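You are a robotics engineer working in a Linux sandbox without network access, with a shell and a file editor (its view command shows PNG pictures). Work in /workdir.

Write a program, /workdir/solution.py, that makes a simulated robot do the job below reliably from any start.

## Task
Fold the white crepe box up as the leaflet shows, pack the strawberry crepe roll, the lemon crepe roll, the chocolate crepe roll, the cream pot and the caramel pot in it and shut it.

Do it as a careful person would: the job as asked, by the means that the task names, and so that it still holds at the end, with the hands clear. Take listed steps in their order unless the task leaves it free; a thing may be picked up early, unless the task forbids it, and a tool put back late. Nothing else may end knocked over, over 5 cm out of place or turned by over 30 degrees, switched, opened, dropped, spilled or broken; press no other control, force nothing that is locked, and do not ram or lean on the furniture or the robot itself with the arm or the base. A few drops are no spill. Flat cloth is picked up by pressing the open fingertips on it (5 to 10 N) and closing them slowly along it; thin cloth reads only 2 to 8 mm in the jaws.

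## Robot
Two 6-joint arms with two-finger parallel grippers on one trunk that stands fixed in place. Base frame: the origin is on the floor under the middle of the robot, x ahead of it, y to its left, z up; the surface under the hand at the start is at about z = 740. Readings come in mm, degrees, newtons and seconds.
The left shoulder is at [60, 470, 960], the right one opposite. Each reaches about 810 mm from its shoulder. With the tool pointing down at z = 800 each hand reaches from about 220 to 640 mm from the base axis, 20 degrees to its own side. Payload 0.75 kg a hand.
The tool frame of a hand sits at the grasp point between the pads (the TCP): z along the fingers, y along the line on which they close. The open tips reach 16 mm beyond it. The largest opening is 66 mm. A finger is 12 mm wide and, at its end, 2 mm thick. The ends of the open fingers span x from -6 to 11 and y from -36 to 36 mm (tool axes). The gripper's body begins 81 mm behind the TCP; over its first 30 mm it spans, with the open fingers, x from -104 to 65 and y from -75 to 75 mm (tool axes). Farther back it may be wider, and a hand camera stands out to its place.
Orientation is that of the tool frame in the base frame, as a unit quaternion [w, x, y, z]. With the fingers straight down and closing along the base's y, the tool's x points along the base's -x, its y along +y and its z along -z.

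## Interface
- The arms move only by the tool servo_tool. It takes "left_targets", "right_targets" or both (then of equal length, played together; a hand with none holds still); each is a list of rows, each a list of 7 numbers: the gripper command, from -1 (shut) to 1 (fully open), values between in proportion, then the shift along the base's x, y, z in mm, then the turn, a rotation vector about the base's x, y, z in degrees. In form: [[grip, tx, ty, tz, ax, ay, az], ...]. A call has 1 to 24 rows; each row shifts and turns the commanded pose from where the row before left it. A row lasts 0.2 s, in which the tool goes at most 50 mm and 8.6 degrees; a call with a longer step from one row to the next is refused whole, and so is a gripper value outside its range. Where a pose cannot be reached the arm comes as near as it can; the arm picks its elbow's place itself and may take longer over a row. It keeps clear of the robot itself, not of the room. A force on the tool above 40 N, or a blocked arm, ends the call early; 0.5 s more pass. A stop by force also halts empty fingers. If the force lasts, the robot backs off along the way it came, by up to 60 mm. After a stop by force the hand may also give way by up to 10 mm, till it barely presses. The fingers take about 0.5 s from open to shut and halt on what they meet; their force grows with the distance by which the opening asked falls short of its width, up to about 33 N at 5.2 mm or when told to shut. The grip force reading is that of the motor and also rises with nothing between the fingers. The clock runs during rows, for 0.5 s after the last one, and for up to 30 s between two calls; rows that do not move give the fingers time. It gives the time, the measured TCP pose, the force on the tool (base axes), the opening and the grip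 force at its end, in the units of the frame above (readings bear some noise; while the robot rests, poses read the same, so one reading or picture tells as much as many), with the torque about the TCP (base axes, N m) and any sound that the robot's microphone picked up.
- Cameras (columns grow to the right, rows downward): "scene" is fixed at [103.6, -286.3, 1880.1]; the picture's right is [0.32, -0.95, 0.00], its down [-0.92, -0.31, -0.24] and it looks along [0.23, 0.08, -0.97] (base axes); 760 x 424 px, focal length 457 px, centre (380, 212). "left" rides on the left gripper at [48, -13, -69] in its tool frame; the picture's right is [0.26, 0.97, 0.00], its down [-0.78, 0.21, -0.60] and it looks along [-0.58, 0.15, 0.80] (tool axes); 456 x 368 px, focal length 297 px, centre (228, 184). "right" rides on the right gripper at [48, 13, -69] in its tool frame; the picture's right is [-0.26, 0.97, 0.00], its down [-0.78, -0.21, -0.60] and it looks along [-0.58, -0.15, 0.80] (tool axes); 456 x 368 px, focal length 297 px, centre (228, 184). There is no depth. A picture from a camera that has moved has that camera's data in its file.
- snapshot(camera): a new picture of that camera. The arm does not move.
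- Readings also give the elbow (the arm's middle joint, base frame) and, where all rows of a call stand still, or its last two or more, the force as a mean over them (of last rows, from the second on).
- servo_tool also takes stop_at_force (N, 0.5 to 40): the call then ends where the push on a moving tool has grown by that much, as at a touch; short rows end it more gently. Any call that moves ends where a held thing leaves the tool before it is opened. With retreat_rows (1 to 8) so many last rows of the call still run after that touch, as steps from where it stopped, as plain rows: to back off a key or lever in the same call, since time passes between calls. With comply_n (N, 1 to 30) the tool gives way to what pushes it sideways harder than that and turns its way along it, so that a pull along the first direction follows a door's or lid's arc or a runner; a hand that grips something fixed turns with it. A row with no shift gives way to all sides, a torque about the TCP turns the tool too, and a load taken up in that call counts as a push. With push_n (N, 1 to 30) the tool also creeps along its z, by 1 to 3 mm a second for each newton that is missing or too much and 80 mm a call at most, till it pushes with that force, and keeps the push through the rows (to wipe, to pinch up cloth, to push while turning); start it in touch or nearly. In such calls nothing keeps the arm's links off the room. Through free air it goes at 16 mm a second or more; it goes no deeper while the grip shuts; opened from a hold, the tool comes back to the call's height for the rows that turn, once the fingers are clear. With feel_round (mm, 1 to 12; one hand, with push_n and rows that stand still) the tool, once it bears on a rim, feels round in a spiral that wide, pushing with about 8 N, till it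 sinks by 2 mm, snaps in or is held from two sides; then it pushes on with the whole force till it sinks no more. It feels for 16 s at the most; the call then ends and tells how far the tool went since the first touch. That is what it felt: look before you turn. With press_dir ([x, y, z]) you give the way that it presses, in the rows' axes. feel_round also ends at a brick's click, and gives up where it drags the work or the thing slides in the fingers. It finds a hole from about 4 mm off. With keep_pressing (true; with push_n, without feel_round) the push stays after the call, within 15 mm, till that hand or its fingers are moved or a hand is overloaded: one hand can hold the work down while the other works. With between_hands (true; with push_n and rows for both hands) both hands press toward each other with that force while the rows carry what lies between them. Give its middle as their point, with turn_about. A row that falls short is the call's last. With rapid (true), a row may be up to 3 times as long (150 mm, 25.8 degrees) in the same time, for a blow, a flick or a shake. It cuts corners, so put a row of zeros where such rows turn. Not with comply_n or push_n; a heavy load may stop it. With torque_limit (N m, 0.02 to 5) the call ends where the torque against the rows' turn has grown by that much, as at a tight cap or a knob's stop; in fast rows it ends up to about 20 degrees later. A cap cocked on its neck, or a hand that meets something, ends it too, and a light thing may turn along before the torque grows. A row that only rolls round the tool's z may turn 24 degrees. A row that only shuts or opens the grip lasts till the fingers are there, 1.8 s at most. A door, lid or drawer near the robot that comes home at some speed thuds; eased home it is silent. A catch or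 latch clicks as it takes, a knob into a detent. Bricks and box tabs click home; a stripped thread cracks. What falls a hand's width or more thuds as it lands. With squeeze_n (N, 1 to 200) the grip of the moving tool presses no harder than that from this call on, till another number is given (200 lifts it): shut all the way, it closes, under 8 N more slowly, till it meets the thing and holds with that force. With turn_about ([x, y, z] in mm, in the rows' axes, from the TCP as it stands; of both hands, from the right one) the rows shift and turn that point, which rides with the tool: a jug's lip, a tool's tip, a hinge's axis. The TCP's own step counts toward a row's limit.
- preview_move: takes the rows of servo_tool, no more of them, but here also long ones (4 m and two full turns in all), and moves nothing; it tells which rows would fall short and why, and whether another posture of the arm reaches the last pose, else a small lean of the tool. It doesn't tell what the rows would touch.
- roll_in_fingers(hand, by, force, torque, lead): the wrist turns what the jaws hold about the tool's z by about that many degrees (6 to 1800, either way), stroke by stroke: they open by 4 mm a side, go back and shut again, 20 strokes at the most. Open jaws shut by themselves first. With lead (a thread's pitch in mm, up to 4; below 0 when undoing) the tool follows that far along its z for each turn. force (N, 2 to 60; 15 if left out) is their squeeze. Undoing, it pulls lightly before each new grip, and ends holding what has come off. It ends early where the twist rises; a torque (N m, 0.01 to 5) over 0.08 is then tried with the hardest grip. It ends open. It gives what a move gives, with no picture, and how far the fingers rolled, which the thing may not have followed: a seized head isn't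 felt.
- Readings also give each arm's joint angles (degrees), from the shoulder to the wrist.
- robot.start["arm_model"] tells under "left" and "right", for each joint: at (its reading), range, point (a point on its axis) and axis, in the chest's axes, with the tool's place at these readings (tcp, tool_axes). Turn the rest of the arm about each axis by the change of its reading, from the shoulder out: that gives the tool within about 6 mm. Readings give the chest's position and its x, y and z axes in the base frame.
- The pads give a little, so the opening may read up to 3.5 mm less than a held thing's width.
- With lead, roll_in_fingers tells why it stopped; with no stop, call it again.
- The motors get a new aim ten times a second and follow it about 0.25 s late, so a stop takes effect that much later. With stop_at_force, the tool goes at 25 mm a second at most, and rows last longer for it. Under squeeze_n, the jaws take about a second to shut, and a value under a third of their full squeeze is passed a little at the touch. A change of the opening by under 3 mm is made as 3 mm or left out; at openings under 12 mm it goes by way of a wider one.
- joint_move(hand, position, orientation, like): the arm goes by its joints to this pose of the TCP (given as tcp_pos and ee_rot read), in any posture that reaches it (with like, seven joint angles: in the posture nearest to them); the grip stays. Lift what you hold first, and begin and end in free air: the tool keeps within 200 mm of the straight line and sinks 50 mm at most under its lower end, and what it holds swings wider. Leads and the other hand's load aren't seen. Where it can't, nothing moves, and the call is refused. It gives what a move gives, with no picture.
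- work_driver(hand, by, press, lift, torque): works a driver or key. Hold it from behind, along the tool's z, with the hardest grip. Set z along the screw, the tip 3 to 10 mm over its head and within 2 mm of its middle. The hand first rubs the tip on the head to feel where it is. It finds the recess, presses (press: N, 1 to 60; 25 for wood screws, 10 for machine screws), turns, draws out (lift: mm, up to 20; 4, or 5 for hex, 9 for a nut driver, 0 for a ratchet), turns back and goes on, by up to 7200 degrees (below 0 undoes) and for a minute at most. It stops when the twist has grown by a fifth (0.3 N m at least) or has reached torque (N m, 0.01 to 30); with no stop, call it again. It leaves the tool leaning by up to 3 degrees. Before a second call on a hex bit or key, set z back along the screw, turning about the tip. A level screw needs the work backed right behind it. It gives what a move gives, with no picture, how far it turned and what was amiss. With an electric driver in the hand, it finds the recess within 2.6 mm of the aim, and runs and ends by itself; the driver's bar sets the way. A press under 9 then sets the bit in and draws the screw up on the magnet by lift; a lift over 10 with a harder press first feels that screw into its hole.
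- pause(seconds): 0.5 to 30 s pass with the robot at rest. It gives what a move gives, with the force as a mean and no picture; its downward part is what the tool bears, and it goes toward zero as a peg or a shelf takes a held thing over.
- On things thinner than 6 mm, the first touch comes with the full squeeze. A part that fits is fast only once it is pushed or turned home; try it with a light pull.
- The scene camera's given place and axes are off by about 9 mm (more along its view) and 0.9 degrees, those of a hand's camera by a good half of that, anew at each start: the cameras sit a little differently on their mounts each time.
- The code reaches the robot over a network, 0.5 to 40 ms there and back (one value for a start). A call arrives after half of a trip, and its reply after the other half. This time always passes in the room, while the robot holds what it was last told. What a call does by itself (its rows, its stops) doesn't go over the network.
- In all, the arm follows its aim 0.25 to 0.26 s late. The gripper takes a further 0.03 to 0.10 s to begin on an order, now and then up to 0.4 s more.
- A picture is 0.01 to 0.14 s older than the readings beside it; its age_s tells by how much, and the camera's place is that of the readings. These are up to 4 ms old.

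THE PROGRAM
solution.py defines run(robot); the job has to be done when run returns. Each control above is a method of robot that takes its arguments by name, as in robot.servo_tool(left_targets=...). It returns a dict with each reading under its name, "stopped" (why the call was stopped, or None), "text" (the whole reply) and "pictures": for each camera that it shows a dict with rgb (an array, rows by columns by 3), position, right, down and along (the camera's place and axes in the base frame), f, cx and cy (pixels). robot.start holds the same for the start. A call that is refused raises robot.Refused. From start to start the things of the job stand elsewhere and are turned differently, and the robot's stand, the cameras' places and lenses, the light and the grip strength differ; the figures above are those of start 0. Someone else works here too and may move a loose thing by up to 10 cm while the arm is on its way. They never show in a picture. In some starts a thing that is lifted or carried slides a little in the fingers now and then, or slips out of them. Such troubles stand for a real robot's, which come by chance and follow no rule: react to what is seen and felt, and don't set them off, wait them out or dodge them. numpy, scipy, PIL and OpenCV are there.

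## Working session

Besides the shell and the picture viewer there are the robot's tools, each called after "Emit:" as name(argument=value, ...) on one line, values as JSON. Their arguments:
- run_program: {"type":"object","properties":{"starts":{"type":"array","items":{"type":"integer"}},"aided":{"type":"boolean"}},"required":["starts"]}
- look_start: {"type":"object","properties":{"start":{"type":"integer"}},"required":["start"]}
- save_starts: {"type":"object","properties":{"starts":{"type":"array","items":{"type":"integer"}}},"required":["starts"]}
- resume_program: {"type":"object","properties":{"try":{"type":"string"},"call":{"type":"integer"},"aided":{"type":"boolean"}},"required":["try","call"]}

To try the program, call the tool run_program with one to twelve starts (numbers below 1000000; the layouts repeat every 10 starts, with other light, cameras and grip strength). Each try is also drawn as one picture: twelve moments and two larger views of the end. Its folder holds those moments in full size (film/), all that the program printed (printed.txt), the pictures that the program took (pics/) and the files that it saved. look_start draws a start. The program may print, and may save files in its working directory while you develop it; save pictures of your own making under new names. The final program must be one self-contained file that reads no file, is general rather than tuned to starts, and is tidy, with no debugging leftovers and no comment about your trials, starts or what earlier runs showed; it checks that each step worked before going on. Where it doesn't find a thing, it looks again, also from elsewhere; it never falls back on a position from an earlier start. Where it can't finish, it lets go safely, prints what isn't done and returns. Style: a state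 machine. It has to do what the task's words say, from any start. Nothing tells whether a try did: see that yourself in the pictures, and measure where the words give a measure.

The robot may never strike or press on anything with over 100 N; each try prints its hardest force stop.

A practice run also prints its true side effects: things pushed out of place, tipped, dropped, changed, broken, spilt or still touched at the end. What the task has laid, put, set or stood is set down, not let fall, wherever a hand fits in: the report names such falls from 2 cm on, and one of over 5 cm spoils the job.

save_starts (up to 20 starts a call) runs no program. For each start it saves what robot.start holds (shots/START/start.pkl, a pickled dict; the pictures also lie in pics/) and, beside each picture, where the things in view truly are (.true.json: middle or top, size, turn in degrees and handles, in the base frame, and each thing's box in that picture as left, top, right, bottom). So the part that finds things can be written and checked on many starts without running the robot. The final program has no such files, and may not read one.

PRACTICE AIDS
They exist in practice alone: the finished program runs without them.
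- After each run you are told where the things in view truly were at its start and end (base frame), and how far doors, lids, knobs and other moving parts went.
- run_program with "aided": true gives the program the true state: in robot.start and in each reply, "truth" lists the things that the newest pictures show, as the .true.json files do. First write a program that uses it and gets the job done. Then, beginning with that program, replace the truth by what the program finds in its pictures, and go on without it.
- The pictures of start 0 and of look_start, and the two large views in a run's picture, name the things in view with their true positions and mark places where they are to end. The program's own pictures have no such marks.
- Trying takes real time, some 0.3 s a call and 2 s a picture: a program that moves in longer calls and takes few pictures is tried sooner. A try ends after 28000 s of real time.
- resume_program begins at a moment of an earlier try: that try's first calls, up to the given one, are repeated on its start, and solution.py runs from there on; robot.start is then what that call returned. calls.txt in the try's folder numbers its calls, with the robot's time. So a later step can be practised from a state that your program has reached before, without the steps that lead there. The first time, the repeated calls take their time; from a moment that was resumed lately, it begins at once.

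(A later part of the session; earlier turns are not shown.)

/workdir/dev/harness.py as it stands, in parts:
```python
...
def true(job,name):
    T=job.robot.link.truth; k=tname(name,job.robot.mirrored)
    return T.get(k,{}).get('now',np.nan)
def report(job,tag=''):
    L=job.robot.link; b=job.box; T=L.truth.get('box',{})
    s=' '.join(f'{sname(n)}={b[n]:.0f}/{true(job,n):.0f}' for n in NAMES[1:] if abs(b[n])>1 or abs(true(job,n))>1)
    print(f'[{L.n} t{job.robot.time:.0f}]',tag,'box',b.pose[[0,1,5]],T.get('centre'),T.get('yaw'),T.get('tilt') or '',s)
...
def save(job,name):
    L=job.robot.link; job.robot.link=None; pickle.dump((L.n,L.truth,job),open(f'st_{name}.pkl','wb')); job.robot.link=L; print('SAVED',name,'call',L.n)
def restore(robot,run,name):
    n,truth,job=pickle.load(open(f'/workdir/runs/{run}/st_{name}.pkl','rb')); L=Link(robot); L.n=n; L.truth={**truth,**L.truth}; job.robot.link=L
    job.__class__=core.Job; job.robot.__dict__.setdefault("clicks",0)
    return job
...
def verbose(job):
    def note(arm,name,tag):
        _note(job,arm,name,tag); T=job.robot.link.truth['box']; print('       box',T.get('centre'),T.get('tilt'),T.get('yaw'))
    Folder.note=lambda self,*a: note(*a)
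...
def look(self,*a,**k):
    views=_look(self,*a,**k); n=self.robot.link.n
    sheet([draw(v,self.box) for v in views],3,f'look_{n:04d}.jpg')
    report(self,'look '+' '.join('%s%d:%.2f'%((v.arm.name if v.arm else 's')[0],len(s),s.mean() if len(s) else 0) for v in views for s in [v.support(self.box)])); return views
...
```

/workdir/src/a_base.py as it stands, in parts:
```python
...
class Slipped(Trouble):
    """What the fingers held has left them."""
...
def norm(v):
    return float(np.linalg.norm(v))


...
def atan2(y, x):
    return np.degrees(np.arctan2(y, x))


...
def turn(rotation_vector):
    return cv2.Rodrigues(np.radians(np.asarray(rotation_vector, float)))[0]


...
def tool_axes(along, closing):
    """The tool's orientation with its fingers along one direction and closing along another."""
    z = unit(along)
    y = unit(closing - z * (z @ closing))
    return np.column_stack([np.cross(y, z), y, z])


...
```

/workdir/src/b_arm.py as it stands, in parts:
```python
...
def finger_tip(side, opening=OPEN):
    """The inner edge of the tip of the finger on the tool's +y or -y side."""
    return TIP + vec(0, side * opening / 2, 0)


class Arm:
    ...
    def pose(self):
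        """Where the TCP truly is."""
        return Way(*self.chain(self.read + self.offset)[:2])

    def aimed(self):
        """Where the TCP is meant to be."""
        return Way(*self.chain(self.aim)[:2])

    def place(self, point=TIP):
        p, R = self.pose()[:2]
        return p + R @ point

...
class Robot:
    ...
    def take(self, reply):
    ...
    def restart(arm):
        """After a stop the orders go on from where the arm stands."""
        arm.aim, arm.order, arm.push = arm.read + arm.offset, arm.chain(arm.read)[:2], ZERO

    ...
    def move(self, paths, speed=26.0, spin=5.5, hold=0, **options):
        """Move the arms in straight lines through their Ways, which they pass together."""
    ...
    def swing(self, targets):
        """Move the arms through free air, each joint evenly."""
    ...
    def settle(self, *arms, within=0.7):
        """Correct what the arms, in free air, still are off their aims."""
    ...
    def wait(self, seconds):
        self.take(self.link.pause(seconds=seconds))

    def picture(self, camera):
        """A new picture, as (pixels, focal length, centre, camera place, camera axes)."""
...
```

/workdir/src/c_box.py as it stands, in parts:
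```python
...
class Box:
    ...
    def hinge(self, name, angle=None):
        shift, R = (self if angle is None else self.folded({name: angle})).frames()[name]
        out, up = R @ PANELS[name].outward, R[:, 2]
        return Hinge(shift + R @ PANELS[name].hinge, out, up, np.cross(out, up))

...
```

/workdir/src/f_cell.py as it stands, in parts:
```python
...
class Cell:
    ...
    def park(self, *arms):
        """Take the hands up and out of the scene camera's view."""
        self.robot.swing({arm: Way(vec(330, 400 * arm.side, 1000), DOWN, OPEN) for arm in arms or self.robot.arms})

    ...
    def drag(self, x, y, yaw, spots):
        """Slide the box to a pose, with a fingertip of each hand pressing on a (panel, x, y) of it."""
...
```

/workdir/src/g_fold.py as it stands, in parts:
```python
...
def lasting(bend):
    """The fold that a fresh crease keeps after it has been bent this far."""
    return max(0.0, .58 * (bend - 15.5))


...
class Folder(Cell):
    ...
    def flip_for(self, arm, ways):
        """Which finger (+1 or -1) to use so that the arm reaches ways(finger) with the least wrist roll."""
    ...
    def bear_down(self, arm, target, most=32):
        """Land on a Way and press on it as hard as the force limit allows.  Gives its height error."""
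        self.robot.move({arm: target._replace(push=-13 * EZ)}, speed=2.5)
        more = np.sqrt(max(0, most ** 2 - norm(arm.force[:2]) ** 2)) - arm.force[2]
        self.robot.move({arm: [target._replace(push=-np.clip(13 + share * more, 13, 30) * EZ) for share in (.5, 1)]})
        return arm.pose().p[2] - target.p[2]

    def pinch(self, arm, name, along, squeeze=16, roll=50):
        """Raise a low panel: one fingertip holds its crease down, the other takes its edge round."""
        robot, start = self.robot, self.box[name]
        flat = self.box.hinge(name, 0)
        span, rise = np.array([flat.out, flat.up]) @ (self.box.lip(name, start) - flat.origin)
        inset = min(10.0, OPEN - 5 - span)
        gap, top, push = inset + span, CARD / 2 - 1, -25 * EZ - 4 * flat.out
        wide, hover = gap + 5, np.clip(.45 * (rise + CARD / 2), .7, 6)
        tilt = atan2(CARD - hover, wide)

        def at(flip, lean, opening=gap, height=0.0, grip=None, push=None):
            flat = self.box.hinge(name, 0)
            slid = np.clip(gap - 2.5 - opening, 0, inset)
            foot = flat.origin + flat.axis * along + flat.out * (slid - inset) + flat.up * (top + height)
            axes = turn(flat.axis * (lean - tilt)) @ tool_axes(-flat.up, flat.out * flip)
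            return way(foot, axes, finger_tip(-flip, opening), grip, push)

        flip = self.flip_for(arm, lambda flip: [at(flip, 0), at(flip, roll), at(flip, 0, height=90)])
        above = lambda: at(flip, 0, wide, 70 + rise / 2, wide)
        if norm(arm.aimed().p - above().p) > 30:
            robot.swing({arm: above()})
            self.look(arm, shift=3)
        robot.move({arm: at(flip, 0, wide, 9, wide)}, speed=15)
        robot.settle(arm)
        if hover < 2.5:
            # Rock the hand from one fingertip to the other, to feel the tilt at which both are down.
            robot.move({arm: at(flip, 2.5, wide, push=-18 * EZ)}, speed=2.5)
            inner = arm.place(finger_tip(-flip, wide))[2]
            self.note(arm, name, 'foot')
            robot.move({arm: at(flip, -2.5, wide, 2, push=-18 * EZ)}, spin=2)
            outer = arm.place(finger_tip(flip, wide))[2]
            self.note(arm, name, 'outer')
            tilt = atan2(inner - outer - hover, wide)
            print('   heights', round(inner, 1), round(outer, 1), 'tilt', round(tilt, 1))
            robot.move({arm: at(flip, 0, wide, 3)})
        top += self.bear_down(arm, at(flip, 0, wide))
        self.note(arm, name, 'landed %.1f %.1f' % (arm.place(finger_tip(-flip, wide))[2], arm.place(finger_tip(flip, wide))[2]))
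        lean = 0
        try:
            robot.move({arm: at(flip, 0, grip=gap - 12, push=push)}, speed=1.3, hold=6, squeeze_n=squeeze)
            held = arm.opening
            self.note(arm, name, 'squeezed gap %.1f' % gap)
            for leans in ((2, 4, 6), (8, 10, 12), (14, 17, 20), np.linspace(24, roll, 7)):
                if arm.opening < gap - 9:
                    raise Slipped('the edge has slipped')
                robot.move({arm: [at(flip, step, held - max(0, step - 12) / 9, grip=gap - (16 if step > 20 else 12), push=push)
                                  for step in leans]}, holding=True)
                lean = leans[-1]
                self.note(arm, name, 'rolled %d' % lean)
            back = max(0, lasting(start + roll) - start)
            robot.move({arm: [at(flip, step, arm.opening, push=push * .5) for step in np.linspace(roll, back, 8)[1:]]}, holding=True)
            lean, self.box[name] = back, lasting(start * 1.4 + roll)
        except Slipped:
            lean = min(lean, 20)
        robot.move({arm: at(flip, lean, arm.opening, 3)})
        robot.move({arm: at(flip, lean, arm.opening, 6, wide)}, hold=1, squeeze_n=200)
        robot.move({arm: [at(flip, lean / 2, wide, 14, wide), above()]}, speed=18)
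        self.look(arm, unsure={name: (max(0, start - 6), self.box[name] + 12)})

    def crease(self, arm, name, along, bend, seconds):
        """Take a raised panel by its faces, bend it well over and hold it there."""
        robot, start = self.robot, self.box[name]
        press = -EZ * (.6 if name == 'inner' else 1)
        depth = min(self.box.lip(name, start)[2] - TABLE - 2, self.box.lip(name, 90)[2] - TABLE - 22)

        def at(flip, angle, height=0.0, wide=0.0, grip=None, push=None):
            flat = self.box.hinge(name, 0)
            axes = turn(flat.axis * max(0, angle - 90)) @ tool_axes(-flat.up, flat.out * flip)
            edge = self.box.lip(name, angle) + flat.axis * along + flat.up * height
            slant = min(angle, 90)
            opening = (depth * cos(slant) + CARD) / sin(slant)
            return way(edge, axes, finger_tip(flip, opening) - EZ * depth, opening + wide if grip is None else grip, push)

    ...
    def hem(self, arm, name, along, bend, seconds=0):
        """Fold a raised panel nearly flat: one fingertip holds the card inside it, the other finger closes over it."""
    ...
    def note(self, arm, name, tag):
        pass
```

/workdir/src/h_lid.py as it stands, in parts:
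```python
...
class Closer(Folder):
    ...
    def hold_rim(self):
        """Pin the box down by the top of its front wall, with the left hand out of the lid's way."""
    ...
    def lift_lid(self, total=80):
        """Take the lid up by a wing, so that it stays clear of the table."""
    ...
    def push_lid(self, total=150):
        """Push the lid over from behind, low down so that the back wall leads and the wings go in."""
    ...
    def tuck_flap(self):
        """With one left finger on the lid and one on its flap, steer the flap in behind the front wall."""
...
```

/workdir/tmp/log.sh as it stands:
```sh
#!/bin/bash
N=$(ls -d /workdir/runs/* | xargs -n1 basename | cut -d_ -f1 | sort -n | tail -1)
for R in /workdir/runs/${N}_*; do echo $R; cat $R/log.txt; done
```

Emit:
resume_program(try="090_start3", call=500, aided=true)

```text
start 3: the program ran to its end; ended at 941 s after 69 calls; force stops 0; side effects: none; picture: runs/094_start3/film.png
truly, at the start (base frame, mm): white crepe box middle [446.0, 94.0, 741.0], turned -174.0 degrees; strawberry crepe roll middle [510.0, 460.0, 750.0], turned 2.0 degrees; white crepe box inside top [446.0, 93.0, 743.0], turned -174.0 degrees; lemon crepe roll middle [376.0, 347.0, 750.0], turned 18.0 degrees; chocolate crepe roll middle [641.0, -338.0, 750.0], turned 161.0 degrees; cream pot middle [482.0, -394.0, 750.0], turned 10.0 degrees; caramel pot middle [545.0, -498.0, 750.0], turned -169.0 degrees; white crepe box right side middle [319.0, 81.0, 741.0], turned to 0.0 degrees (shut 90.0, open 0.0); white crepe box right back ear middle [332.0, -51.0, 741.0], turned to 0.0 degrees (shut 90.0, open 0.0); white crepe box right lid wing middle [356.0, -181.0, 741.0], turned to 0.0 degrees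 (shut 90.0, open 0.0); white crepe box right front ear middle [305.0, 213.0, 741.0], turned to -0.0 degrees (shut 90.0, open 0.0); white crepe box back wall middle [460.0, -38.0, 741.0], turned to -0.0 degrees (shut 90.0, open 0.0); white crepe box front wall middle [433.0, 227.0, 741.0], turned to -0.0 degrees (shut 90.0, open 0.0); white crepe box lid middle [473.0, -166.0, 741.0], turned to 0.0 degrees (shut 90.0, open 0.0); white crepe box wall top middle [430.0, 257.0, 741.0], turned to -0.0 degrees (shut 90.0, open 0.0); white crepe box inner wall middle [427.0, 286.0, 741.0], turned to 0.0 degrees (shut 90.0, open 0.0)
truly, at the end (base frame, mm): white crepe box middle [343.0, 14.0, 742.0], turned 178.0 degrees; strawberry crepe roll middle [510.0, 460.0, 750.0], turned 2.0 degrees; white crepe box inside top [343.0, 12.0, 743.0], turned 178.0 degrees; lemon crepe roll middle [366.0, 381.0, 750.0], turned 0.0 degrees; chocolate crepe roll middle [641.0, -338.0, 750.0], turned 161.0 degrees; cream pot middle [488.0, -395.0, 750.0], turned 8.0 degrees; caramel pot middle [545.0, -498.0, 750.0], turned -169.0 degrees; white crepe box left lid wing middle [450.0, -256.0, 742.0], turned to 0.6 degrees (shut 90.0, open 0.0); white crepe box lid middle [332.0, -248.0, 741.0], turned to 0.0 degrees (shut 90.0, open 0.0); white crepe box lid flap middle [328.0, -358.0, 762.0], turned to 65.8 degrees (shut 90.0, open 0.0); white crepe box left back ear middle [412.0, -96.0, 769.0], turned to 82.4 degrees (shut 90.0, open 0.0); white crepe box back wall middle [338.0, -120.0, 742.0], turned to -0.0 degrees (shut 90.0, open 0.0); white crepe box right lid wing middle [237.0, -247.0, 763.0], turned to 94.8 degrees (shut 90.0, open 0.0); white crepe box right back ear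 middle [266.0, -89.0, 769.0], turned to 85.0 degrees (shut 90.0, open 0.0); white crepe box left side middle [445.0, 9.0, 768.0], turned to 88.7 degrees (shut 90.0, open 0.0); white crepe box wall top middle [347.0, 117.0, 795.0], turned to 80.4 degrees (shut 90.0, open 0.0)
truly, parts that move: white crepe box right side turns from 90 (shut) to 0 (open) degrees: 0 at the start, 0 to 88.7 on the way, 88.7 at the end; white crepe box right back ear turns from 90 (shut) to 0 (open) degrees: 0 at the start, 0 to 85.1 on the way, 85 at the end; white crepe box right lid wing turns from 90 (shut) to 0 (open) degrees: 0 at the start, 0 to 95 on the way, 94.8 at the end; white crepe box right front ear turns from 90 (shut) to 0 (open) degrees: -0 at the start, -0 to -0 on the way, -0 at the end; white crepe box back wall turns from 90 (shut) to 0 (open) degrees: -0 at the start, -0.1 to -0 on the way, -0 at the end; white crepe box front wall turns from 90 (shut) to 0 (open) degrees: -0 at the start, -0 to 89.5 on the way, 89.5 at the end; white crepe box lid turns from 90 (shut) to 0 (open) degrees: 0 at the start, 0 to 0.1 on the way, 0 at the end; white crepe box wall top turns from 90 (shut) to 0 (open) degrees: -0 at the start, -0 to 80.5 on the way, 80.4 at the end
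```

```bash
cd /workdir; tmp/log.sh | grep -v "^\[" | cut -c1-170
```

```text
/workdir/runs/094_start3
TRIAL 25 2 0 21 0
   landed op 61.4 gf 0.5 foot [452.3 742.3] outer [513.6 740.3] w 0.2 overlap 3.1 F [-2.6 -2.3 26.4]
   0 op 44.5 gf 9.7 foot [460.5 742.3] outer [505.  741.3] w 3.2 overlap 4.3 F [ 6.3  0.5 14.5]
   5 op 44.2 gf 8.7 foot [458.3 742.5] outer [502.4 745.4] w 8.2 overlap 4.0 F [12.   3.1 11. ]
   8 op 44.2 gf 8.7 foot [458.1 742.6] outer [502.  747.7] w 11.1 overlap 3.8 F [10.4  3.2 13.8]
   10 op 44.2 gf 8.5 foot [458.2 742.6] outer [501.9 749.3] w 13.1 overlap 3.7 F [11.6  2.6 12.7]
   11.5 op 44.2 gf 8.4 foot [458.  742.6] outer [501.5 750.5] w 14.6 overlap 3.6 F [10.8  3.1 12.1]
TRIAL 16 0 20 21 0
   landed op 61.8 gf 2.5 foot [444.  744.5] outer [505.8 742.6] w 0.2 overlap 2.8 F [ 2.2 -2.  27.1]
   0 op 44.2 gf 8.5 foot [452.5 744.5] outer [496.7 743.7] w 2.2 overlap 3.2 F [ 6.3  1.1 10.2]
   5 op 43.8 gf 7.3 foot [449.8 744.8] outer [493.5 747.6] w 7.0 overlap 2.9 F [10.3  2.2 10.9]
   8 op 43.8 gf 7.2 foot [449.  744.8] outer [492.5 749.9] w 9.9 overlap 2.7 F [11.6  2.   9.5]
   10 op 40.6 gf 0.0 foot [448.6 744.8] outer [488.7 751. ] w 0.2 overlap -5.6 F [ 8.3  1.4 13. ]
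TRIAL 16 0 8 21 0
   landed op 61.1 gf 2.3 foot [435.  743.2] outer [496.  741.4] w 0.3 overlap 2.9 F [ 3.1  0.4 32. ]
   0 op 56.3 gf 15.4 foot [434.9 743.2] outer [491.1 741.8] w 1.1 overlap 3.1 F [ 6.7  2.4 16.8]
   5 op 56.0 gf 15.4 foot [434.9 743.3] outer [490.8 746.5] w 7.1 overlap 2.9 F [ 4.7  1.4 17.8]
   8 op 56.0 gf 13.9 foot [435.1 743.3] outer [490.7 749.5] w 11.1 overlap 2.8 F [ 3.9  0.1 17.6]
   10 op 51.8 gf 0.8 foot [435.9 743.3] outer [487.2 750.7] w 0.1 overlap -6.6 F [ 2.   0.5 18.8]
TRIAL 16 -4 0 21 0
   landed op 61.4 gf 0.7 foot [441.9 742.6] outer [503.3 741. ] w 0.2 overlap 2.4 F [-5.4 -3.1 26.8]
   0 op 44.8 gf 10.8 foot [447.7 742.6] outer [492.5 742.1] w 2.3 overlap 2.9 F [ 6.   3.2 12.5]
   5 op 44.8 gf 10.0 foot [446.2 742.6] outer [490.9 745.8] w 7.3 overlap 2.9 F [10.3  5.  11.6]
   8 op 44.8 gf 9.7 foot [445.5 742.6] outer [489.9 748.2] w 10.4 overlap 2.8 F [10.7  5.2 11.8]
   10 op 44.5 gf 9.3 foot [445.5 742.9] outer [489.4 749.9] w 12.2 overlap 2.5 F [ 9.9  5.5 11.7]
   11.5 op 41.3 gf 0.0 foot [445.5 742.9] outer [486.1 750.5] w 0.1 overlap -7.2 F [ 6.4  3.8 13.4]
TRIAL 16 0 0 21 1
   landed op 60.8 gf 0.1 foot [432.2 742.4] outer [493.  740.3] w 0.2 overlap 3.0 F [ 0.4 -0.2 23.7]
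   0 op 43.5 gf 7.0 foot [438.7 742.5] outer [482.2 741.5] w 1.6 overlap 2.9 F [9.  2.1 8.5]
   5 op 43.2 gf 6.7 foot [435.6 742.7] outer [478.7 745.3] w 6.3 overlap 2.7 F [10.3  3.5  9.6]
   open op 46.7 gf 0.1 foot [433.7 742.7] outer [480.3 745.9] w 0.5 overlap -2.4 F [9.2 2.6 9.6]
   back op 47.0 gf 0.1 foot [432.8 742.6] outer [479.8 741.5] w 0.5 overlap 2.1 F [-3.5 -2.6 20. ]
   again op 43.8 gf 7.3 foot [433.  742.4] outer [476.8 740.3] w 0.2 overlap 3.1 F [-12.7  -6.5  26.2]
   5 op 43.5 gf 7.0 foot [433.  742.6] outer [476.4 744.6] w 5.6 overlap 2.8 F [ 4.5  0.4 14. ]
   8 op 43.5 gf 6.6 foot [432.7 742.6] outer [476.  747.2] w 8.7 overlap 2.6 F [ 5.1  1.7 12.7]
   10 op 41.3 gf 0.0 foot [433.1 742.6] outer [474.  748.4] w 0.6 overlap -4.8 F [ 5.6  1.5 13.3]
```

```bash
cd /workdir; python3 - <<'E'
s=open('src/g_fold.py').read()
s=s.replace('''            robot.move({arm: at(flip, 0, grip=gap - 12, push=push)}, speed=1.3, hold=6, squeeze_n=squeeze)
            held = arm.opening
            self.note(arm, name, 'squeezed gap %.1f' % gap)
''','''            robot.move({arm: at(flip, 0, grip=gap - 12, push=push)}, speed=1.3, hold=5, squeeze_n=12 if low else squeeze)
            held = arm.opening
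            self.note(arm, name, 'squeezed gap %.1f' % gap)
            if low:
                # Let the outer fingertip down onto the table beside the edge, to grip as far down as can be.
                robot.move({arm: at(flip, -2, held, .8, held - 1, -20 * EZ)}, hold=2)
                self.note(arm, name, 'dipped %.1f %.1f' % (arm.place(finger_tip(-flip, held))[2], arm.place(finger_tip(flip, held))[2]))
                robot.move({arm: at(flip, -1, held, 0, gap - 12, push)}, hold=3, squeeze_n=squeeze)
                self.note(arm, name, 'again %.1f %.1f' % (arm.place(finger_tip(-flip, held))[2], arm.place(finger_tip(flip, held))[2]))
                held = arm.opening
''')
s=s.replace("        if hover < 2.5:\n","        low = hover < 2.5\n        if low:\n").replace("np.clip(.45 * (rise + CARD / 2), .7, 6)","np.clip(.45 * (rise + CARD / 2), 1.1, 6)")
s=s.replace("-25 * EZ - 4 * flat.out","-23 * EZ - 2 * flat.out").replace("self.bear_down(arm, at(flip, 0, wide))","self.bear_down(arm, at(flip, 0, wide), 29)")
s=s.replace("self.note(arm, name, 'rolled %d' % lean)","self.note(arm, name, 'rolled %d z %.1f' % (lean, arm.place(finger_tip(flip, held))[2]))")
open('src/g_fold.py','w').write(s)
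E
cat > solution.py <<'E'
import sys; sys.path.insert(0,'/workdir/dev')
from harness import *
@experiment
def run(robot):
    j=restore(robot,'090_start3','ready'); r=j.robot; L,R=r.arms; box=j.box
    r.link.n=500; r.take(robot.start)
    for a in r.arms: r.restart(a); a.sense[:]=0; a.grip=a.opening
    box['wing',FAR]=0; box.pose[:2]=357,10; box.pose[5]=2.4
    name=('wing',FAR)
    r.move({R:Way(R.aimed().p+EZ*40,R.aimed().R)})
    for i in range(5):
        if j.box[name]>30: break
        j.pinch(R,name,30)
    if true(j,name)<28: return
    j.hem(R,name,30,170)
    j.hem(R,name,30,170)
    save(j,'ready')
E
```

```text
(no output)
```

Emit:
resume_program(try="090_start3", call=500, aided=true)

```text
start 3: the program ran to its end; ended at 930 s after 48 calls; force stops 1, the hardest at 40 N; side effects: none; picture: runs/095_start3/film.png
truly, at the start (base frame, mm): white crepe box middle [446.0, 94.0, 741.0], turned -174.0 degrees; strawberry crepe roll middle [510.0, 460.0, 750.0], turned 2.0 degrees; white crepe box inside top [446.0, 93.0, 743.0], turned -174.0 degrees; lemon crepe roll middle [376.0, 347.0, 750.0], turned 18.0 degrees; chocolate crepe roll middle [641.0, -338.0, 750.0], turned 161.0 degrees; cream pot middle [482.0, -394.0, 750.0], turned 10.0 degrees; caramel pot middle [545.0, -498.0, 750.0], turned -169.0 degrees; white crepe box right side middle [319.0, 81.0, 741.0], turned to 0.0 degrees (shut 90.0, open 0.0); white crepe box right back ear middle [332.0, -51.0, 741.0], turned to 0.0 degrees (shut 90.0, open 0.0); white crepe box right lid wing middle [356.0, -181.0, 741.0], turned to 0.0 degrees (shut 90.0, open 0.0); white crepe box right front ear middle [305.0, 213.0, 741.0], turned to -0.0 degrees (shut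 90.0, open 0.0); white crepe box back wall middle [460.0, -38.0, 741.0], turned to -0.0 degrees (shut 90.0, open 0.0); white crepe box front wall middle [433.0, 227.0, 741.0], turned to -0.0 degrees (shut 90.0, open 0.0); white crepe box lid middle [473.0, -166.0, 741.0], turned to 0.0 degrees (shut 90.0, open 0.0); white crepe box wall top middle [430.0, 257.0, 741.0], turned to -0.0 degrees (shut 90.0, open 0.0); white crepe box inner wall middle [427.0, 286.0, 741.0], turned to 0.0 degrees (shut 90.0, open 0.0)
truly, at the end (base frame, mm): white crepe box middle [352.0, 16.0, 742.0], turned 179.0 degrees; strawberry crepe roll middle [510.0, 460.0, 750.0], turned 2.0 degrees; white crepe box inside top [352.0, 15.0, 743.0], turned 179.0 degrees; lemon crepe roll middle [366.0, 381.0, 750.0], turned 0.0 degrees; chocolate crepe roll middle [641.0, -338.0, 750.0], turned 161.0 degrees; cream pot middle [488.0, -395.0, 750.0], turned 8.0 degrees; caramel pot middle [545.0, -498.0, 750.0], turned -169.0 degrees; white crepe box left lid wing middle [455.0, -251.0, 759.0], turned to 54.4 degrees (shut 90.0, open 0.0); white crepe box lid middle [346.0, -245.0, 741.0], turned to 0.0 degrees (shut 90.0, open 0.0); white crepe box lid flap middle [343.0, -355.0, 762.0], turned to 65.9 degrees (shut 90.0, open 0.0); white crepe box left back ear middle [423.0, -92.0, 769.0], turned to 82.4 degrees (shut 90.0, open 0.0); white crepe box back wall middle [349.0, -117.0, 742.0], turned to -0.1 degrees (shut 90.0, open 0.0); white crepe box right lid wing middle [251.0, -246.0, 763.0], turned to 94.8 degrees (shut 90.0, open 0.0); white crepe box right back ear middle [277.0, -88.0, 769.0], turned to 85.0 degrees (shut 90.0, open 0.0); white crepe box left side middle [454.0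, 14.0, 768.0], turned to 88.7 degrees (shut 90.0, open 0.0); white crepe box right side middle [250.0, 19.0, 768.0], turned to 88.7 degrees (shut 90.0, open 0.0)
truly, parts that move: white crepe box right side turns from 90 (shut) to 0 (open) degrees: 0 at the start, 0 to 88.7 on the way, 88.7 at the end; white crepe box right back ear turns from 90 (shut) to 0 (open) degrees: 0 at the start, 0 to 85.1 on the way, 85 at the end; white crepe box right lid wing turns from 90 (shut) to 0 (open) degrees: 0 at the start, 0 to 95 on the way, 94.8 at the end; white crepe box right front ear turns from 90 (shut) to 0 (open) degrees: -0 at the start, -0 to -0 on the way, -0 at the end; white crepe box back wall turns from 90 (shut) to 0 (open) degrees: -0 at the start, -0.1 to -0 on the way, -0.1 at the end; white crepe box front wall turns from 90 (shut) to 0 (open) degrees: -0 at the start, -0 to 89.5 on the way, 89.5 at the end; white crepe box lid turns from 90 (shut) to 0 (open) degrees: 0 at the start, 0 to 0.1 on the way, 0 at the end; white crepe box wall top turns from 90 (shut) to 0 (open) degrees: -0 at the start, -0 to 80.5 on the way, 80.4 at the end
ABORTED
```

```bash
cd /workdir; tmp/log.sh | sed 's/front=.*sF=/ /' | cut -c1-170
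```

```text
/workdir/runs/095_start3
[503 t870] look r68:0.79 box [358.2  10.3   2.4] [355.0, 11.0, 741.0] -178.0   91/89 feF=94/90 beF=95/82
[507] foot r at [ 484.  -276.9  742.7] err [-2.7 -2.4  0.3] F [ 3.5  1.7 18. ] ex [  5.1   2.6 -21.5] op 58.2 wF=0.2
[508] outer r at [ 484.9 -276.5  741.9] err [-1.7 -2.  -0. ] F [-14.   -6.4  25.7] ex [  6.5   3.2 -23.7] op 56.6 wF=0.2
   heights 742.7 739.3 tilt 2.3
[511] landed 742.2 739.8 r at [ 486.5 -276.5  741. ] err [-0.2 -1.9 -0.1] F [ 3.7  0.9 29.4] ex [  2.    1.3 -21.3] op 58.2 wF=0.2
[512] squeezed gap 53.4 r at [ 484.7 -276.5  741.6] err [ 0.6 -1.8  0.5] F [ 9.   1.4 20. ] ex [ -2.1   0.4 -22.7] op 55.0 wF=0.9
[513] dipped 743.5 739.4 r at [ 485.8 -276.2  741.5] err [ 0.9 -1.6  0.6] F [-11.9  -4.6  26.8] ex [  0.7   0.9 -21.7] op 53.8 wF=0.2
[514] again 742.8 740.1 r at [ 488.  -276.5  741.4] err [ 3.  -1.9  0.9] F [ 4.6  1.1 19.4] ex [ -5.6  -0.8 -20.8] op 46.4 wF=0.9
[515] rolled 6 z 745.7 r at [ 487.7 -276.5  744.1] err [ 2.5 -1.9  0.5] F [12.   2.1 18.1] ex [ -1.9   0.9 -25. ] op 46.1 wF=8.0
[516] rolled 12 z 750.6 r at [ 487.4 -276.8  746.6] err [ 2.5 -2.2  0.6] F [11.3  2.6 18. ] ex [ -3.    0.6 -22. ] op 46.1 wF=14.3
[517] rolled 20 z 756.9 r at [ 486.7 -277.1  749.8] err [ 2.1 -2.5  0.7] F [10.2  2.2 19.6] ex [ -0.8   1.5 -26.4] op 45.4 wF=22.6
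[518] rolled 50 z 773.1 r at [ 479.2 -277.1  756. ] err [-1.2 -2.3 -1.6] F [-1.6 -1.9 29.9] ex [ 17.2   9.3 -32. ] op 34.9 wF=5.4
[523 t895] look r63:0.60 box [355.7  18.    1. ] [353.0, 13.0, 742.0] -180.0   90/89 feF=94/90 beF=96/82 wF=17/6
[528] landed 742.4 744.1 r at [ 475.1 -270.2  743.2] err [-1.2 -0.2 -0.2] F [-7.4 -3.8 27.3] ex [  7.9   3.8 -26.9] op 56.3 wF=5.7
[529] squeezed gap 52.1 r at [ 473.9 -270.7  743.5] err [ 0.1 -0.7  0.4] F [10.   2.6 15.3] ex [ -3.1  -0.3 -21.5] op 43.8 wF=7.3
[530] rolled 6 z 748.4 r at [ 473.8 -270.8  745.4] err [-1.4 -0.8  0.2] F [ 4.6  0.6 21.3] ex [  6.5   4.3 -29.9] op 43.8 wF=12.5
[531] rolled 12 z 753.3 r at [ 473.  -271.   748.1] err [-1.7 -1.   0.6] F [ 5.7  0.8 21.2] ex [  4.2   3.2 -24.5] op 43.5 wF=18.8
[532] rolled 20 z 759.2 r at [ 472.1 -271.2  751. ] err [-2.2 -1.2  0.7] F [ 3.4  1.5 23.5] ex [  6.6   4.1 -27.3] op 43.5 wF=26.1
[533] rolled 50 z 774.1 r at [ 465.1 -269.9  756.8] err [-4.7  0.2 -0.9] F [-6.7 -3.2 32.8] ex [ 10.4   4.3 -36.7] op 34.2 wF=5.6
[538 t916] look r65:0.80 box [356.5  13.8  -0.4] [353.0, 15.0, 742.0] 179.0   86/89 feF=94/90 beF=96/82 wF=12/6
[543] landed 742.2 743.1 r at [ 471.2 -277.9  742.7] err [ 0.5 -0.9  0.1] F [-5.5 -3.2 27.6] ex [ -1.3  -0.4 -21.5] op 57.0 wF=6.3
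[544] squeezed gap 52.8 r at [ 468.8 -278.3  743. ] err [ 0.6 -1.4  0.3] F [ 7.3  2.2 15.5] ex [ -4.7  -0.9 -19.6] op 44.8 wF=9.1
[545] rolled 6 z 747.6 r at [ 468.8 -278.5  745.2] err [-0.7 -1.5  0.2] F [ 7.   2.2 16.2] ex [  3.6   3.1 -29. ] op 44.8 wF=14.6
[546] rolled 12 z 752.4 r at [ 468.3 -278.3  747.6] err [-0.9 -1.3  0.3] F [ 6.3  1.4 18.1] ex [  3.7   2.9 -29.2] op 44.5 wF=21.0
[547] rolled 20 z 758.4 r at [ 467.5 -278.6  750.6] err [-1.3 -1.6  0.6] F [ 4.4  1.4 20.6] ex [  7.7   4.7 -31.6] op 44.2 wF=29.1
!! 548 ['stopped in row 7 (right hand): the force on the tool passed its limit at 40 N (the readings are from after the stop); the commanded pose is now the measured one'
/g_fold.py", line 91, in pinch
    robot.move({arm: [at(flip, step, held - max(0, step - 12) / 9, grip=gap - (16 if step > 20 else 12), push=push)
    ~~~~~~~~~~^^^^^^^^^^^^^^^^^^^^^^^^^^^^^^^^^^^^^^^^^^^^^^^^^^^^^^^^^^^^^^^^^^^^^^^^^^^^^^^^^^^^^^^^^^^^^^^^^^^^^
                      for step in leans]}, holding=True)
                      ^^^^^^^^^^^^^^^^^^^^^^^^^^^^^^^^^^
  File "/workdir/src/b_arm.py", line 238, in move
    self.play({arm: path + path[-1:] * hold for arm, path in steps.items()}, **options)
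    ~~~~~~~~~^^^^^^^^^^^^^^^^^^^^^^^^^^^^^^^^^^^^^^^^^^^^^^^^^^^^^^^^^^^^^^^^^^^^^^^^^^
  File "/workdir/src/b_arm.py", line 212, in play
    raise Trouble(f'the move was stopped: {why}')
core.Trouble: the move was stopped: stopped in row 7 (right hand): the force on the tool passed its limit at 40 N (the readings are from after the stop); the commanded po
```

```bash
cd /workdir; python3 - <<'E'
s=open('src/g_fold.py').read()
a=s.index("    def pinch("); b=s.index("    def crease(")
new='''    def pinch(self, arm, name, along, squeeze=16, roll=50):
        """Raise a low panel: one fingertip holds its crease down, the other takes its edge round."""
        robot, start = self.robot, self.box[name]
        flat = self.box.hinge(name, 0)
        span, rise = np.array([flat.out, flat.up]) @ (self.box.lip(name, start) - flat.origin)
        foot, top = -min(10.0, OPEN - 5 - span), CARD / 2 - 1
        wide, hover, push = span - foot + 5, np.clip(.45 * (rise + CARD / 2), 1.1, 6), -23 * EZ - 2 * flat.out
        tilt, low = atan2(CARD - hover, wide), hover < 2.5

        def at(flip, lean, opening=wide, height=0.0, grip=None, push=None):
            flat = self.box.hinge(name, 0)
            place = flat.origin + flat.axis * along + flat.out * foot + flat.up * (top + height)
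            axes = turn(flat.axis * (lean - tilt)) @ tool_axes(-flat.up, flat.out * flip)
            return way(place, axes, finger_tip(-flip, opening), opening if grip is None else grip, push)

        def close(lean, opening, **options):
            """Shut the fingers on the edge.  Gives their opening and where the inner one has come to stand."""
            robot.move({arm: at(flip, lean, opening, grip=span - 2, push=push)}, speed=1.3, hold=4, **options)
            self.note(arm, name, 'squeezed %.1f %.1f' % (arm.place(finger_tip(-flip, arm.opening))[2], arm.place(finger_tip(flip, arm.opening))[2]))
            if arm.opening < span - 1:
                raise Slipped('the fingers have missed the edge')
            return arm.opening, (arm.place(finger_tip(-flip, arm.opening)) - self.box.hinge(name, 0).origin) @ flat.out

        def rolled(lean, share=1.0):
            inset = max(0, held + 1 - span)
            opening = held - inset * (1 - cos(lean)) - inset * sin(lean) * (rise + inset * sin(lean) / 2) / span
            return at(flip, lean, opening, grip=opening - np.interp(lean, (12, 30), (6, 3)), push=push * share)

        flip = self.flip_for(arm, lambda flip: [at(flip, 0), at(flip, roll), at(flip, 0, height=90)])
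        above = lambda: at(flip, 0, height=70 + rise / 2)
        if norm(arm.aimed().p - above().p) > 30:
            robot.swing({arm: above()})
            self.look(arm, shift=3)
        robot.move({arm: at(flip, 0, height=9)}, speed=15)
        robot.settle(arm)
        if low:
            # Rock the hand from one fingertip to the other, to feel the tilt at which both are down.
            robot.move({arm: at(flip, 2.5, push=-18 * EZ)}, speed=2.5)
            inner = arm.place(finger_tip(-flip, wide))[2]
            robot.move({arm: at(flip, -2.5, height=2, push=-18 * EZ)}, spin=2)
            tilt = atan2(inner - arm.place(finger_tip(flip, wide))[2] - hover, wide)
            robot.move({arm: at(flip, 0, height=3)})
        top += self.bear_down(arm, at(flip, 0), 29)
        self.note(arm, name, 'landed %.1f %.1f' % (arm.place(finger_tip(-flip, wide))[2], arm.place(finger_tip(flip, wide))[2]))
        lean = 0
        try:
            held, foot = close(0, wide - 5, squeeze_n=12 if low else squeeze)
            if low:
                # Let the outer fingertip down onto the table beside the edge, to grip as far down as can be.
                robot.move({arm: at(flip, -2, held, .8, held - 1, -20 * EZ)}, hold=2)
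                held, foot = close(-1, held, squeeze_n=squeeze)
            for leans in ((2, 4, 6, 8, 10, 12), (14, 17, 20, 24), np.linspace(28, roll, 6)):
                robot.move({arm: [rolled(step) for step in leans]}, holding=True)
                lean = leans[-1]
                self.note(arm, name, 'rolled %d' % lean)
                if lean < 20 and arm.opening < arm.grip + 1:
                    raise Slipped('the edge has slipped')
            back = max(0, lasting(start + roll) - start)
            robot.move({arm: [rolled(step, .5) for step in np.linspace(roll, back, 8)[1:]]}, holding=True)
            lean, self.box[name] = back, lasting(start * 1.4 + roll)
        except Slipped:
            lean = min(lean, 20)
        robot.move({arm: at(flip, lean, arm.opening, 3, arm.grip)})
        robot.move({arm: at(flip, lean, arm.opening, 6, wide)}, hold=1, squeeze_n=200)
        robot.move({arm: [at(flip, lean / 2, height=14), above()]}, speed=18)
        self.look(arm, unsure={name: (max(0, start - 6), self.box[name] + 12)})

'''
s=s[:a]+new+s[b:]
open('src/g_fold.py','w').write(s)
E
```

```text
(no output)
```

Emit:
resume_program(try="090_start3", call=500, aided=true)

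```text
start 3: the program ran to its end; ended at 978 s after 77 calls; force stops 0; side effects: none; picture: runs/096_start3/film.png
truly, at the start (base frame, mm): white crepe box middle [446.0, 94.0, 741.0], turned -174.0 degrees; strawberry crepe roll middle [510.0, 460.0, 750.0], turned 2.0 degrees; white crepe box inside top [446.0, 93.0, 743.0], turned -174.0 degrees; lemon crepe roll middle [376.0, 347.0, 750.0], turned 18.0 degrees; chocolate crepe roll middle [641.0, -338.0, 750.0], turned 161.0 degrees; cream pot middle [482.0, -394.0, 750.0], turned 10.0 degrees; caramel pot middle [545.0, -498.0, 750.0], turned -169.0 degrees; white crepe box right side middle [319.0, 81.0, 741.0], turned to 0.0 degrees (shut 90.0, open 0.0); white crepe box right back ear middle [332.0, -51.0, 741.0], turned to 0.0 degrees (shut 90.0, open 0.0); white crepe box right lid wing middle [356.0, -181.0, 741.0], turned to 0.0 degrees (shut 90.0, open 0.0); white crepe box right front ear middle [305.0, 213.0, 741.0], turned to -0.0 degrees (shut 90.0, open 0.0); white crepe box back wall middle [460.0, -38.0, 741.0], turned to -0.0 degrees (shut 90.0, open 0.0); white crepe box front wall middle [433.0, 227.0, 741.0], turned to -0.0 degrees (shut 90.0, open 0.0); white crepe box lid middle [473.0, -166.0, 741.0], turned to 0.0 degrees (shut 90.0, open 0.0); white crepe box wall top middle [430.0, 257.0, 741.0], turned to -0.0 degrees (shut 90.0, open 0.0); white crepe box inner wall middle [427.0, 286.0, 741.0], turned to 0.0 degrees (shut 90.0, open 0.0)
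truly, at the end (base frame, mm): white crepe box middle [342.0, 10.0, 742.0], turned 180.0 degrees; strawberry crepe roll middle [510.0, 460.0, 750.0], turned 2.0 degrees; white crepe box inside top [342.0, 8.0, 743.0], turned 180.0 degrees; lemon crepe roll middle [366.0, 381.0, 750.0], turned 0.0 degrees; chocolate crepe roll middle [641.0, -338.0, 750.0], turned 161.0 degrees; white crepe box left lid wing middle [435.0, -256.0, 763.0], turned to 95.8 degrees (shut 90.0, open 0.0); white crepe box lid middle [340.0, -252.0, 741.0], turned to 0.0 degrees (shut 90.0, open 0.0); white crepe box lid flap middle [340.0, -362.0, 762.0], turned to 65.9 degrees (shut 90.0, open 0.0); white crepe box left back ear middle [414.0, -98.0, 769.0], turned to 82.3 degrees (shut 90.0, open 0.0); white crepe box back wall middle [341.0, -124.0, 742.0], turned to -0.0 degrees (shut 90.0, open 0.0); white crepe box right lid wing middle [245.0, -255.0, 763.0], turned to 94.8 degrees (shut 90.0, open 0.0); white crepe box right back ear middle [269.0, -96.0, 769.0], turned to 85.0 degrees (shut 90.0, open 0.0); white crepe box left side middle [444.0, 9.0, 768.0], turned to 88.7 degrees (shut 90.0, open 0.0); white crepe box wall top middle [343.0, 113.0, 795.0], turned to 80.4 degrees (shut 90.0, open 0.0); white crepe box right side middle [240.0, 10.0, 768.0], turned to 88.7 degrees (shut 90.0, open 0.0); white crepe box front wall middle [343.0, 116.0, 768.0], turned to 89.5 degrees (shut 90.0, open 0.0)
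truly, parts that move: white crepe box right side turns from 90 (shut) to 0 (open) degrees: 0 at the start, 0 to 88.7 on the way, 88.7 at the end; white crepe box right back ear turns from 90 (shut) to 0 (open) degrees: 0 at the start, 0 to 85.1 on the way, 85 at the end; white crepe box right lid wing turns from 90 (shut) to 0 (open) degrees: 0 at the start, 0 to 95 on the way, 94.8 at the end; white crepe box right front ear turns from 90 (shut) to 0 (open) degrees: -0 at the start, -0 to -0 on the way, -0 at the end; white crepe box back wall turns from 90 (shut) to 0 (open) degrees: -0 at the start, -0.1 to -0 on the way, -0 at the end; white crepe box front wall turns from 90 (shut) to 0 (open) degrees: -0 at the start, -0 to 89.5 on the way, 89.5 at the end; white crepe box lid turns from 90 (shut) to 0 (open) degrees: 0 at the start, 0 to 0.1 on the way, 0 at the end; white crepe box wall top turns from 90 (shut) to 0 (open) degrees: -0 at the start, -0 to 80.5 on the way, 80.4 at the end
```

```bash
cd /workdir; tmp/log.sh | sed 's/front=.*sF=/ /' | cut -c1-170
```

```text
/workdir/runs/096_start3
[503 t870] look r68:0.79 box [358.2  10.3   2.4] [355.0, 11.0, 741.0] -178.0   91/89 feF=94/90 beF=95/82
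[511] landed 742.3 739.8 r at [ 485.9 -276.6  741. ] err [-0.7 -2.  -0. ] F [-0.5 -2.3 29.3] ex [  2.3   1.5 -21.9] op 58.2 wF=0.2
[512] squeezed 742.2 740.0 r at [ 484.6 -276.4  741.1] err [ 0.5 -1.7  0. ] F [ 8.9  1.7 21.6] ex [ -1.5   0.7 -23.6] op 55.4 wF=0.7
[514] squeezed 742.4 740.1 r at [ 487.8 -276.3  741.2] err [ 3.2 -1.6  0.6] F [11.3  3.  19.1] ex [ -5.7  -0.9 -20.8] op 46.4 wF=0.9
[515] rolled 12 r at [ 487.4 -276.7  746.2] err [ 0.1 -2.2  0.1] F [ 7.7  2.2 21.9] ex [  4.1   3.4 -29.1] op 46.1 wF=13.8
[516] rolled 24 r at [ 486.8 -276.9  751.1] err [ 0.9 -2.3  0.4] F [ 8.5  2.8 17.7] ex [  5.1   3.8 -31.4] op 43.8 wF=25.8
[517] rolled 50 r at [ 480.3 -277.6  757.8] err [ 0.7 -2.8 -1. ] F [ 1.2  0.2 28.9] ex [ 10.7   6.7 -30.4] op 40.0 wF=8.5
[522 t895] look r61:0.78 box [353.3  10.1   2.1] [350.0, 11.0, 741.0] -178.0   90/89 feF=94/90 beF=96/82 wF=9/8
[527] landed 742.4 742.4 r at [ 480.5 -276.   742.4] err [ 0.6 -0.5  0.3] F [ 0.2  0.  24.7] ex [ -3.9  -1.5 -18.2] op 58.6 wF=8.5
[528] squeezed 742.6 742.7 r at [ 476.9 -276.3  742.6] err [-0.5 -0.7  0.2] F [ 5.9  0.6 15.6] ex [ -7.8  -2.6 -14.5] op 44.5 wF=10.9
[529] rolled 12 r at [ 475.5 -277.2  747.2] err [-0.8 -1.5  0.2] F [ 9.8  2.9 14.7] ex [ -2.2   0.3 -21.1] op 42.6 wF=22.8
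[530] rolled 24 r at [ 473.9 -277.2  751.9] err [-0.9 -1.5  0.4] F [ 8.8  3.3 13.6] ex [ -6.3  -1.6 -20.2] op 42.2 wF=34.9
[531] rolled 50 r at [ 467.7 -277.4  759.6] err [-1.  -1.5  0.5] F [ 0.7  0.4 28.7] ex [  1.1   1.5 -25.9] op 41.6 wF=60.7
[536 t913] look r64:0.77 box [350.9  10.8   0.8] [348.0, 11.0, 742.0] -180.0   91/89 feF=94/90 beF=96/82 wF=27/27
[541] landed 742.4 744.8 r at [ 470.4 -276.5  743.6] err [ 1.2  1.1 -0. ] F [-10.2  -4.5  25.4] ex [  8.    3.7 -29.1] op 55.0 wF=27.4
[542] squeezed 742.6 744.7 r at [ 468.5 -276.5  743.7] err [1.8 1.1 0.2] F [ 6.   0.3 15.8] ex [ -2.6  -0.3 -24. ] op 39.7 wF=30.4
[543] rolled 12 r at [ 467.8 -276.5  747.6] err [-0.1  1.1  0.3] F [ 5.4  1.3 22. ] ex [  5.4   3.2 -28.7] op 36.8 wF=43.3
[544] rolled 24 r at [ 466.  -276.4  751.2] err [-0.2  1.3  0.1] F [ 2.1  2.1 19.9] ex [  8.9   4.6 -25.8] op 36.5 wF=55.7
[545] rolled 50 r at [ 460.4 -276.8  757.7] err [-0.1  0.9  0. ] F [-2.7  0.3 29.4] ex [  3.7   2.6 -18.9] op 36.5 wF=81.4
!! 546 ['stopped in row 7 (right hand): the held thing left the tool; the commanded pose is now the measured one']
[550 t933] look r70:0.87 box [348.8   8.9   0.8] [344.0, 8.0, 742.0] -179.0   86/89 feF=94/90 beF=96/82 wF=40/41
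[552 t935] look r133:0.67 box [348.4   8.8   0.8] [344.0, 8.0, 742.0] -179.0   86/89 feF=96/90 beF=96/82 wF=40/41
[556] landed inset 26 bend 160 r at [ 453.1 -280.3  742.3] err [-3.3 -0.6  0.1] F [-0.7 -0.2 19.8] ex [  4.9   2.1 -16.7] op 65.9 wF=41.3
[557] hem 60 r at [ 445.6 -280.4  742.6] err [-1.1 -0.6  0.3] F [ 7.9  2.5 10.7] ex [  1.4   0.8 -17. ] op 48.0 wF=61.7
[558] hem 90 r at [ 440.  -281.1  749.2] err [-1.2 -1.2  0.9] F [ 3.8  1.4 14. ] ex [  6.7   3.4 -24.3] op 38.1 wF=92.3
[559] hem 130 r at [ 432.7 -281.5  750.3] err [ 2.  -1.4  1. ] F [ 2.3  0.8 21.6] ex [  1.5   1.4 -24.2] op 20.2 wF=128.8
[560] hem 160 r at [ 427.8 -281.9  746.6] err [ 1.8 -1.7  1.3] F [ 3.4 -0.4 18.8] ex [  3.5   2.2 -30.5] op 7.7 wF=160.0
[561] flat r at [ 427.6 -281.8  746.5] err [ 1.8 -1.7  1.4] F [ 5.5 -0.2 17.2] ex [  3.    1.8 -33.2] op 7.4 wF=160.2
[564 t957] look r78:0.68 box [342.9   9.6   2. ] [343.0, 8.0, 742.0] -180.0   95/89 feF=96/90 beF=96/82 wF=93/90
[566 t958] look r95:0.63 box [345.3   8.9   1. ] [343.0, 8.0, 742.0] -180.0   98/89 feF=96/90 beF=96/82 wF=91/90
[570] landed inset 37 bend 170 r at [ 434.6 -280.5  742.4] err [-0.  -1.   0.1] F [-8.9 -5.4 23.5] ex [  8.1   4.3 -25.1] op 49.6 wF=89.9
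[571] hem 90 r at [ 431.3 -280.3  742.9] err [ 3.9 -0.7  0.7] F [9.8 5.  8.3] ex [ -1.3   0.3 -18.1] op 37.8 wF=93.0
[572] hem 130 r at [ 423.8 -280.9  751.9] err [ 3.7 -1.2  1.4] F [ 2.5  0.5 21. ] ex [  7.2   5.2 -23.5] op 25.6 wF=132.9
[573] hem 170 r at [ 417.6 -281.5  747.1] err [ 5.8 -1.6  2.6] F [ 5.8  1.6 18.5] ex [ -5.7  -0.8 -18.6] op 7.0 wF=165.6
[574] flat r at [ 417.6 -281.6  747.1] err [ 6.  -1.7  2.8] F [ 5.7  1.2 17.7] ex [ -4.1   0.1 -21. ] op 7.0 wF=165.6
[577 t978] look r127:0.60 box [346.3   9.4  -0.4] [342.0, 10.0, 742.0] 180.0   87/89 feF=97/90 beF=97/82 wF=98/96
SAVED ready call 577
```

```bash
cd /workdir; cat > solution.py <<'E'
import sys; sys.path.insert(0,'/workdir/dev')
from harness import *
@experiment
def run(robot):
    j=restore(robot,'096_start3','ready'); r=j.robot; L,R=r.arms; box=j.box
    for n,v in {'front':89.5,'rim':81,'inner':98,('side',1):89,('side',-1):89,('front ear',1):90,('front ear',-1):90,('back ear',1):83,('back ear',-1):85}.items(): j.box[n]=v
    j.drag(370,20,0,{L:('base',0,10),R:('lid',0,-260)}); j.park(); j.look('scene',shift=10)
    verbose(j)
    j.hold_rim(); j.lift_lid(); save(j,'lifted')
    j.push_lid(); save(j,'pushed')
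    r.picture('scene'); r.picture('left')
    j.tuck_flap()
    j.park(); r.wait(10); r.picture('scene'); report(j,'end')
E
```

```text
(no output)
```

Emit:
resume_program(try="096_start3", call=577, aided=true)

```text
start 3: the program ran to its end; ended at 1014 s after 20 calls; force stops 0; side effects: takeaway roll is still touched; takeaway right dust is still touched; picture: runs/097_start3/film.png
truly, at the start (base frame, mm): white crepe box middle [446.0, 94.0, 741.0], turned -174.0 degrees; strawberry crepe roll middle [510.0, 460.0, 750.0], turned 2.0 degrees; white crepe box inside top [446.0, 93.0, 743.0], turned -174.0 degrees; lemon crepe roll middle [376.0, 347.0, 750.0], turned 18.0 degrees; chocolate crepe roll middle [641.0, -338.0, 750.0], turned 161.0 degrees; cream pot middle [482.0, -394.0, 750.0], turned 10.0 degrees; caramel pot middle [545.0, -498.0, 750.0], turned -169.0 degrees; white crepe box right side middle [319.0, 81.0, 741.0], turned to 0.0 degrees (shut 90.0, open 0.0); white crepe box right back ear middle [332.0, -51.0, 741.0], turned to 0.0 degrees (shut 90.0, open 0.0); white crepe box right lid wing middle [356.0, -181.0, 741.0], turned to 0.0 degrees (shut 90.0, open 0.0); white crepe box right front ear middle [305.0, 213.0, 741.0], turned to -0.0 degrees (shut 90.0, open 0.0); white crepe box back wall middle [460.0, -38.0, 741.0], turned to -0.0 degrees (shut 90.0, open 0.0); white crepe box front wall middle [433.0, 227.0, 741.0], turned to -0.0 degrees (shut 90.0, open 0.0); white crepe box lid middle [473.0, -166.0, 741.0], turned to 0.0 degrees (shut 90.0, open 0.0); white crepe box wall top middle [430.0, 257.0, 741.0], turned to -0.0 degrees (shut 90.0, open 0.0); white crepe box inner wall middle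 [427.0, 286.0, 741.0], turned to 0.0 degrees (shut 90.0, open 0.0)
truly, at the end (base frame, mm): white crepe box middle [376.0, 25.0, 741.0], turned 178.0 degrees; strawberry crepe roll middle [510.0, 460.0, 750.0], turned 2.0 degrees; white crepe box inside top [376.0, 24.0, 743.0], turned 178.0 degrees; lemon crepe roll middle [366.0, 381.0, 750.0], turned 0.0 degrees; chocolate crepe roll middle [641.0, -338.0, 750.0], turned 161.0 degrees; cream pot middle [488.0, -395.0, 750.0], turned 8.0 degrees; caramel pot middle [545.0, -498.0, 750.0], turned -169.0 degrees; white crepe box wall top middle [379.0, 128.0, 795.0], turned to 80.4 degrees (shut 90.0, open 0.0); white crepe box front wall middle [379.0, 132.0, 768.0], turned to 90.5 degrees (shut 90.0, open 0.0); white crepe box inner wall middle [379.0, 124.0, 769.0], turned to 98.8 degrees (shut 90.0, open 0.0); white crepe box right lid wing middle [276.0, -166.0, 871.0], turned to 98.0 degrees (shut 90.0, open 0.0); white crepe box lid middle [370.0, -183.0, 856.0], turned to 17.3 degrees (shut 90.0, open 0.0); white crepe box lid flap middle [369.0, -232.0, 957.0], turned to 65.9 degrees (shut 90.0, open 0.0); white crepe box right side middle [274.0, 28.0, 768.0], turned to 88.8 degrees (shut 90.0, open 0.0); white crepe box left side middle [478.0, 22.0, 768.0], turned to 88.8 degrees (shut 90.0, open 0.0); white crepe box right back ear middle [300.0, -78.0, 769.0], turned to 85.0 degrees (shut 90.0, open 0.0)
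truly, parts that move: white crepe box right side turns from 90 (shut) to 0 (open) degrees: 0 at the start, 0 to 88.8 on the way, 88.8 at the end; white crepe box right back ear turns from 90 (shut) to 0 (open) degrees: 0 at the start, 0 to 85.1 on the way, 85 at the end; white crepe box right lid wing turns from 90 (shut) to 0 (open) degrees: 0 at the start, 0 to 98 on the way, 98 at the end; white crepe box right front ear turns from 90 (shut) to 0 (open) degrees: -0 at the start, -0 to 90.8 on the way, 90.8 at the end; white crepe box back wall turns from 90 (shut) to 0 (open) degrees: -0 at the start, -0.1 to -0 on the way, -0 at the end; white crepe box front wall turns from 90 (shut) to 0 (open) degrees: -0 at the start, -0 to 90.5 on the way, 90.5 at the end; white crepe box lid turns from 90 (shut) to 0 (open) degrees: 0 at the start, 0 to 17.3 on the way, 17.3 at the end; white crepe box wall top turns from 90 (shut) to 0 (open) degrees: -0 at the start, -0 to 80.5 on the way, 80.4 at the end
ABORTED
```

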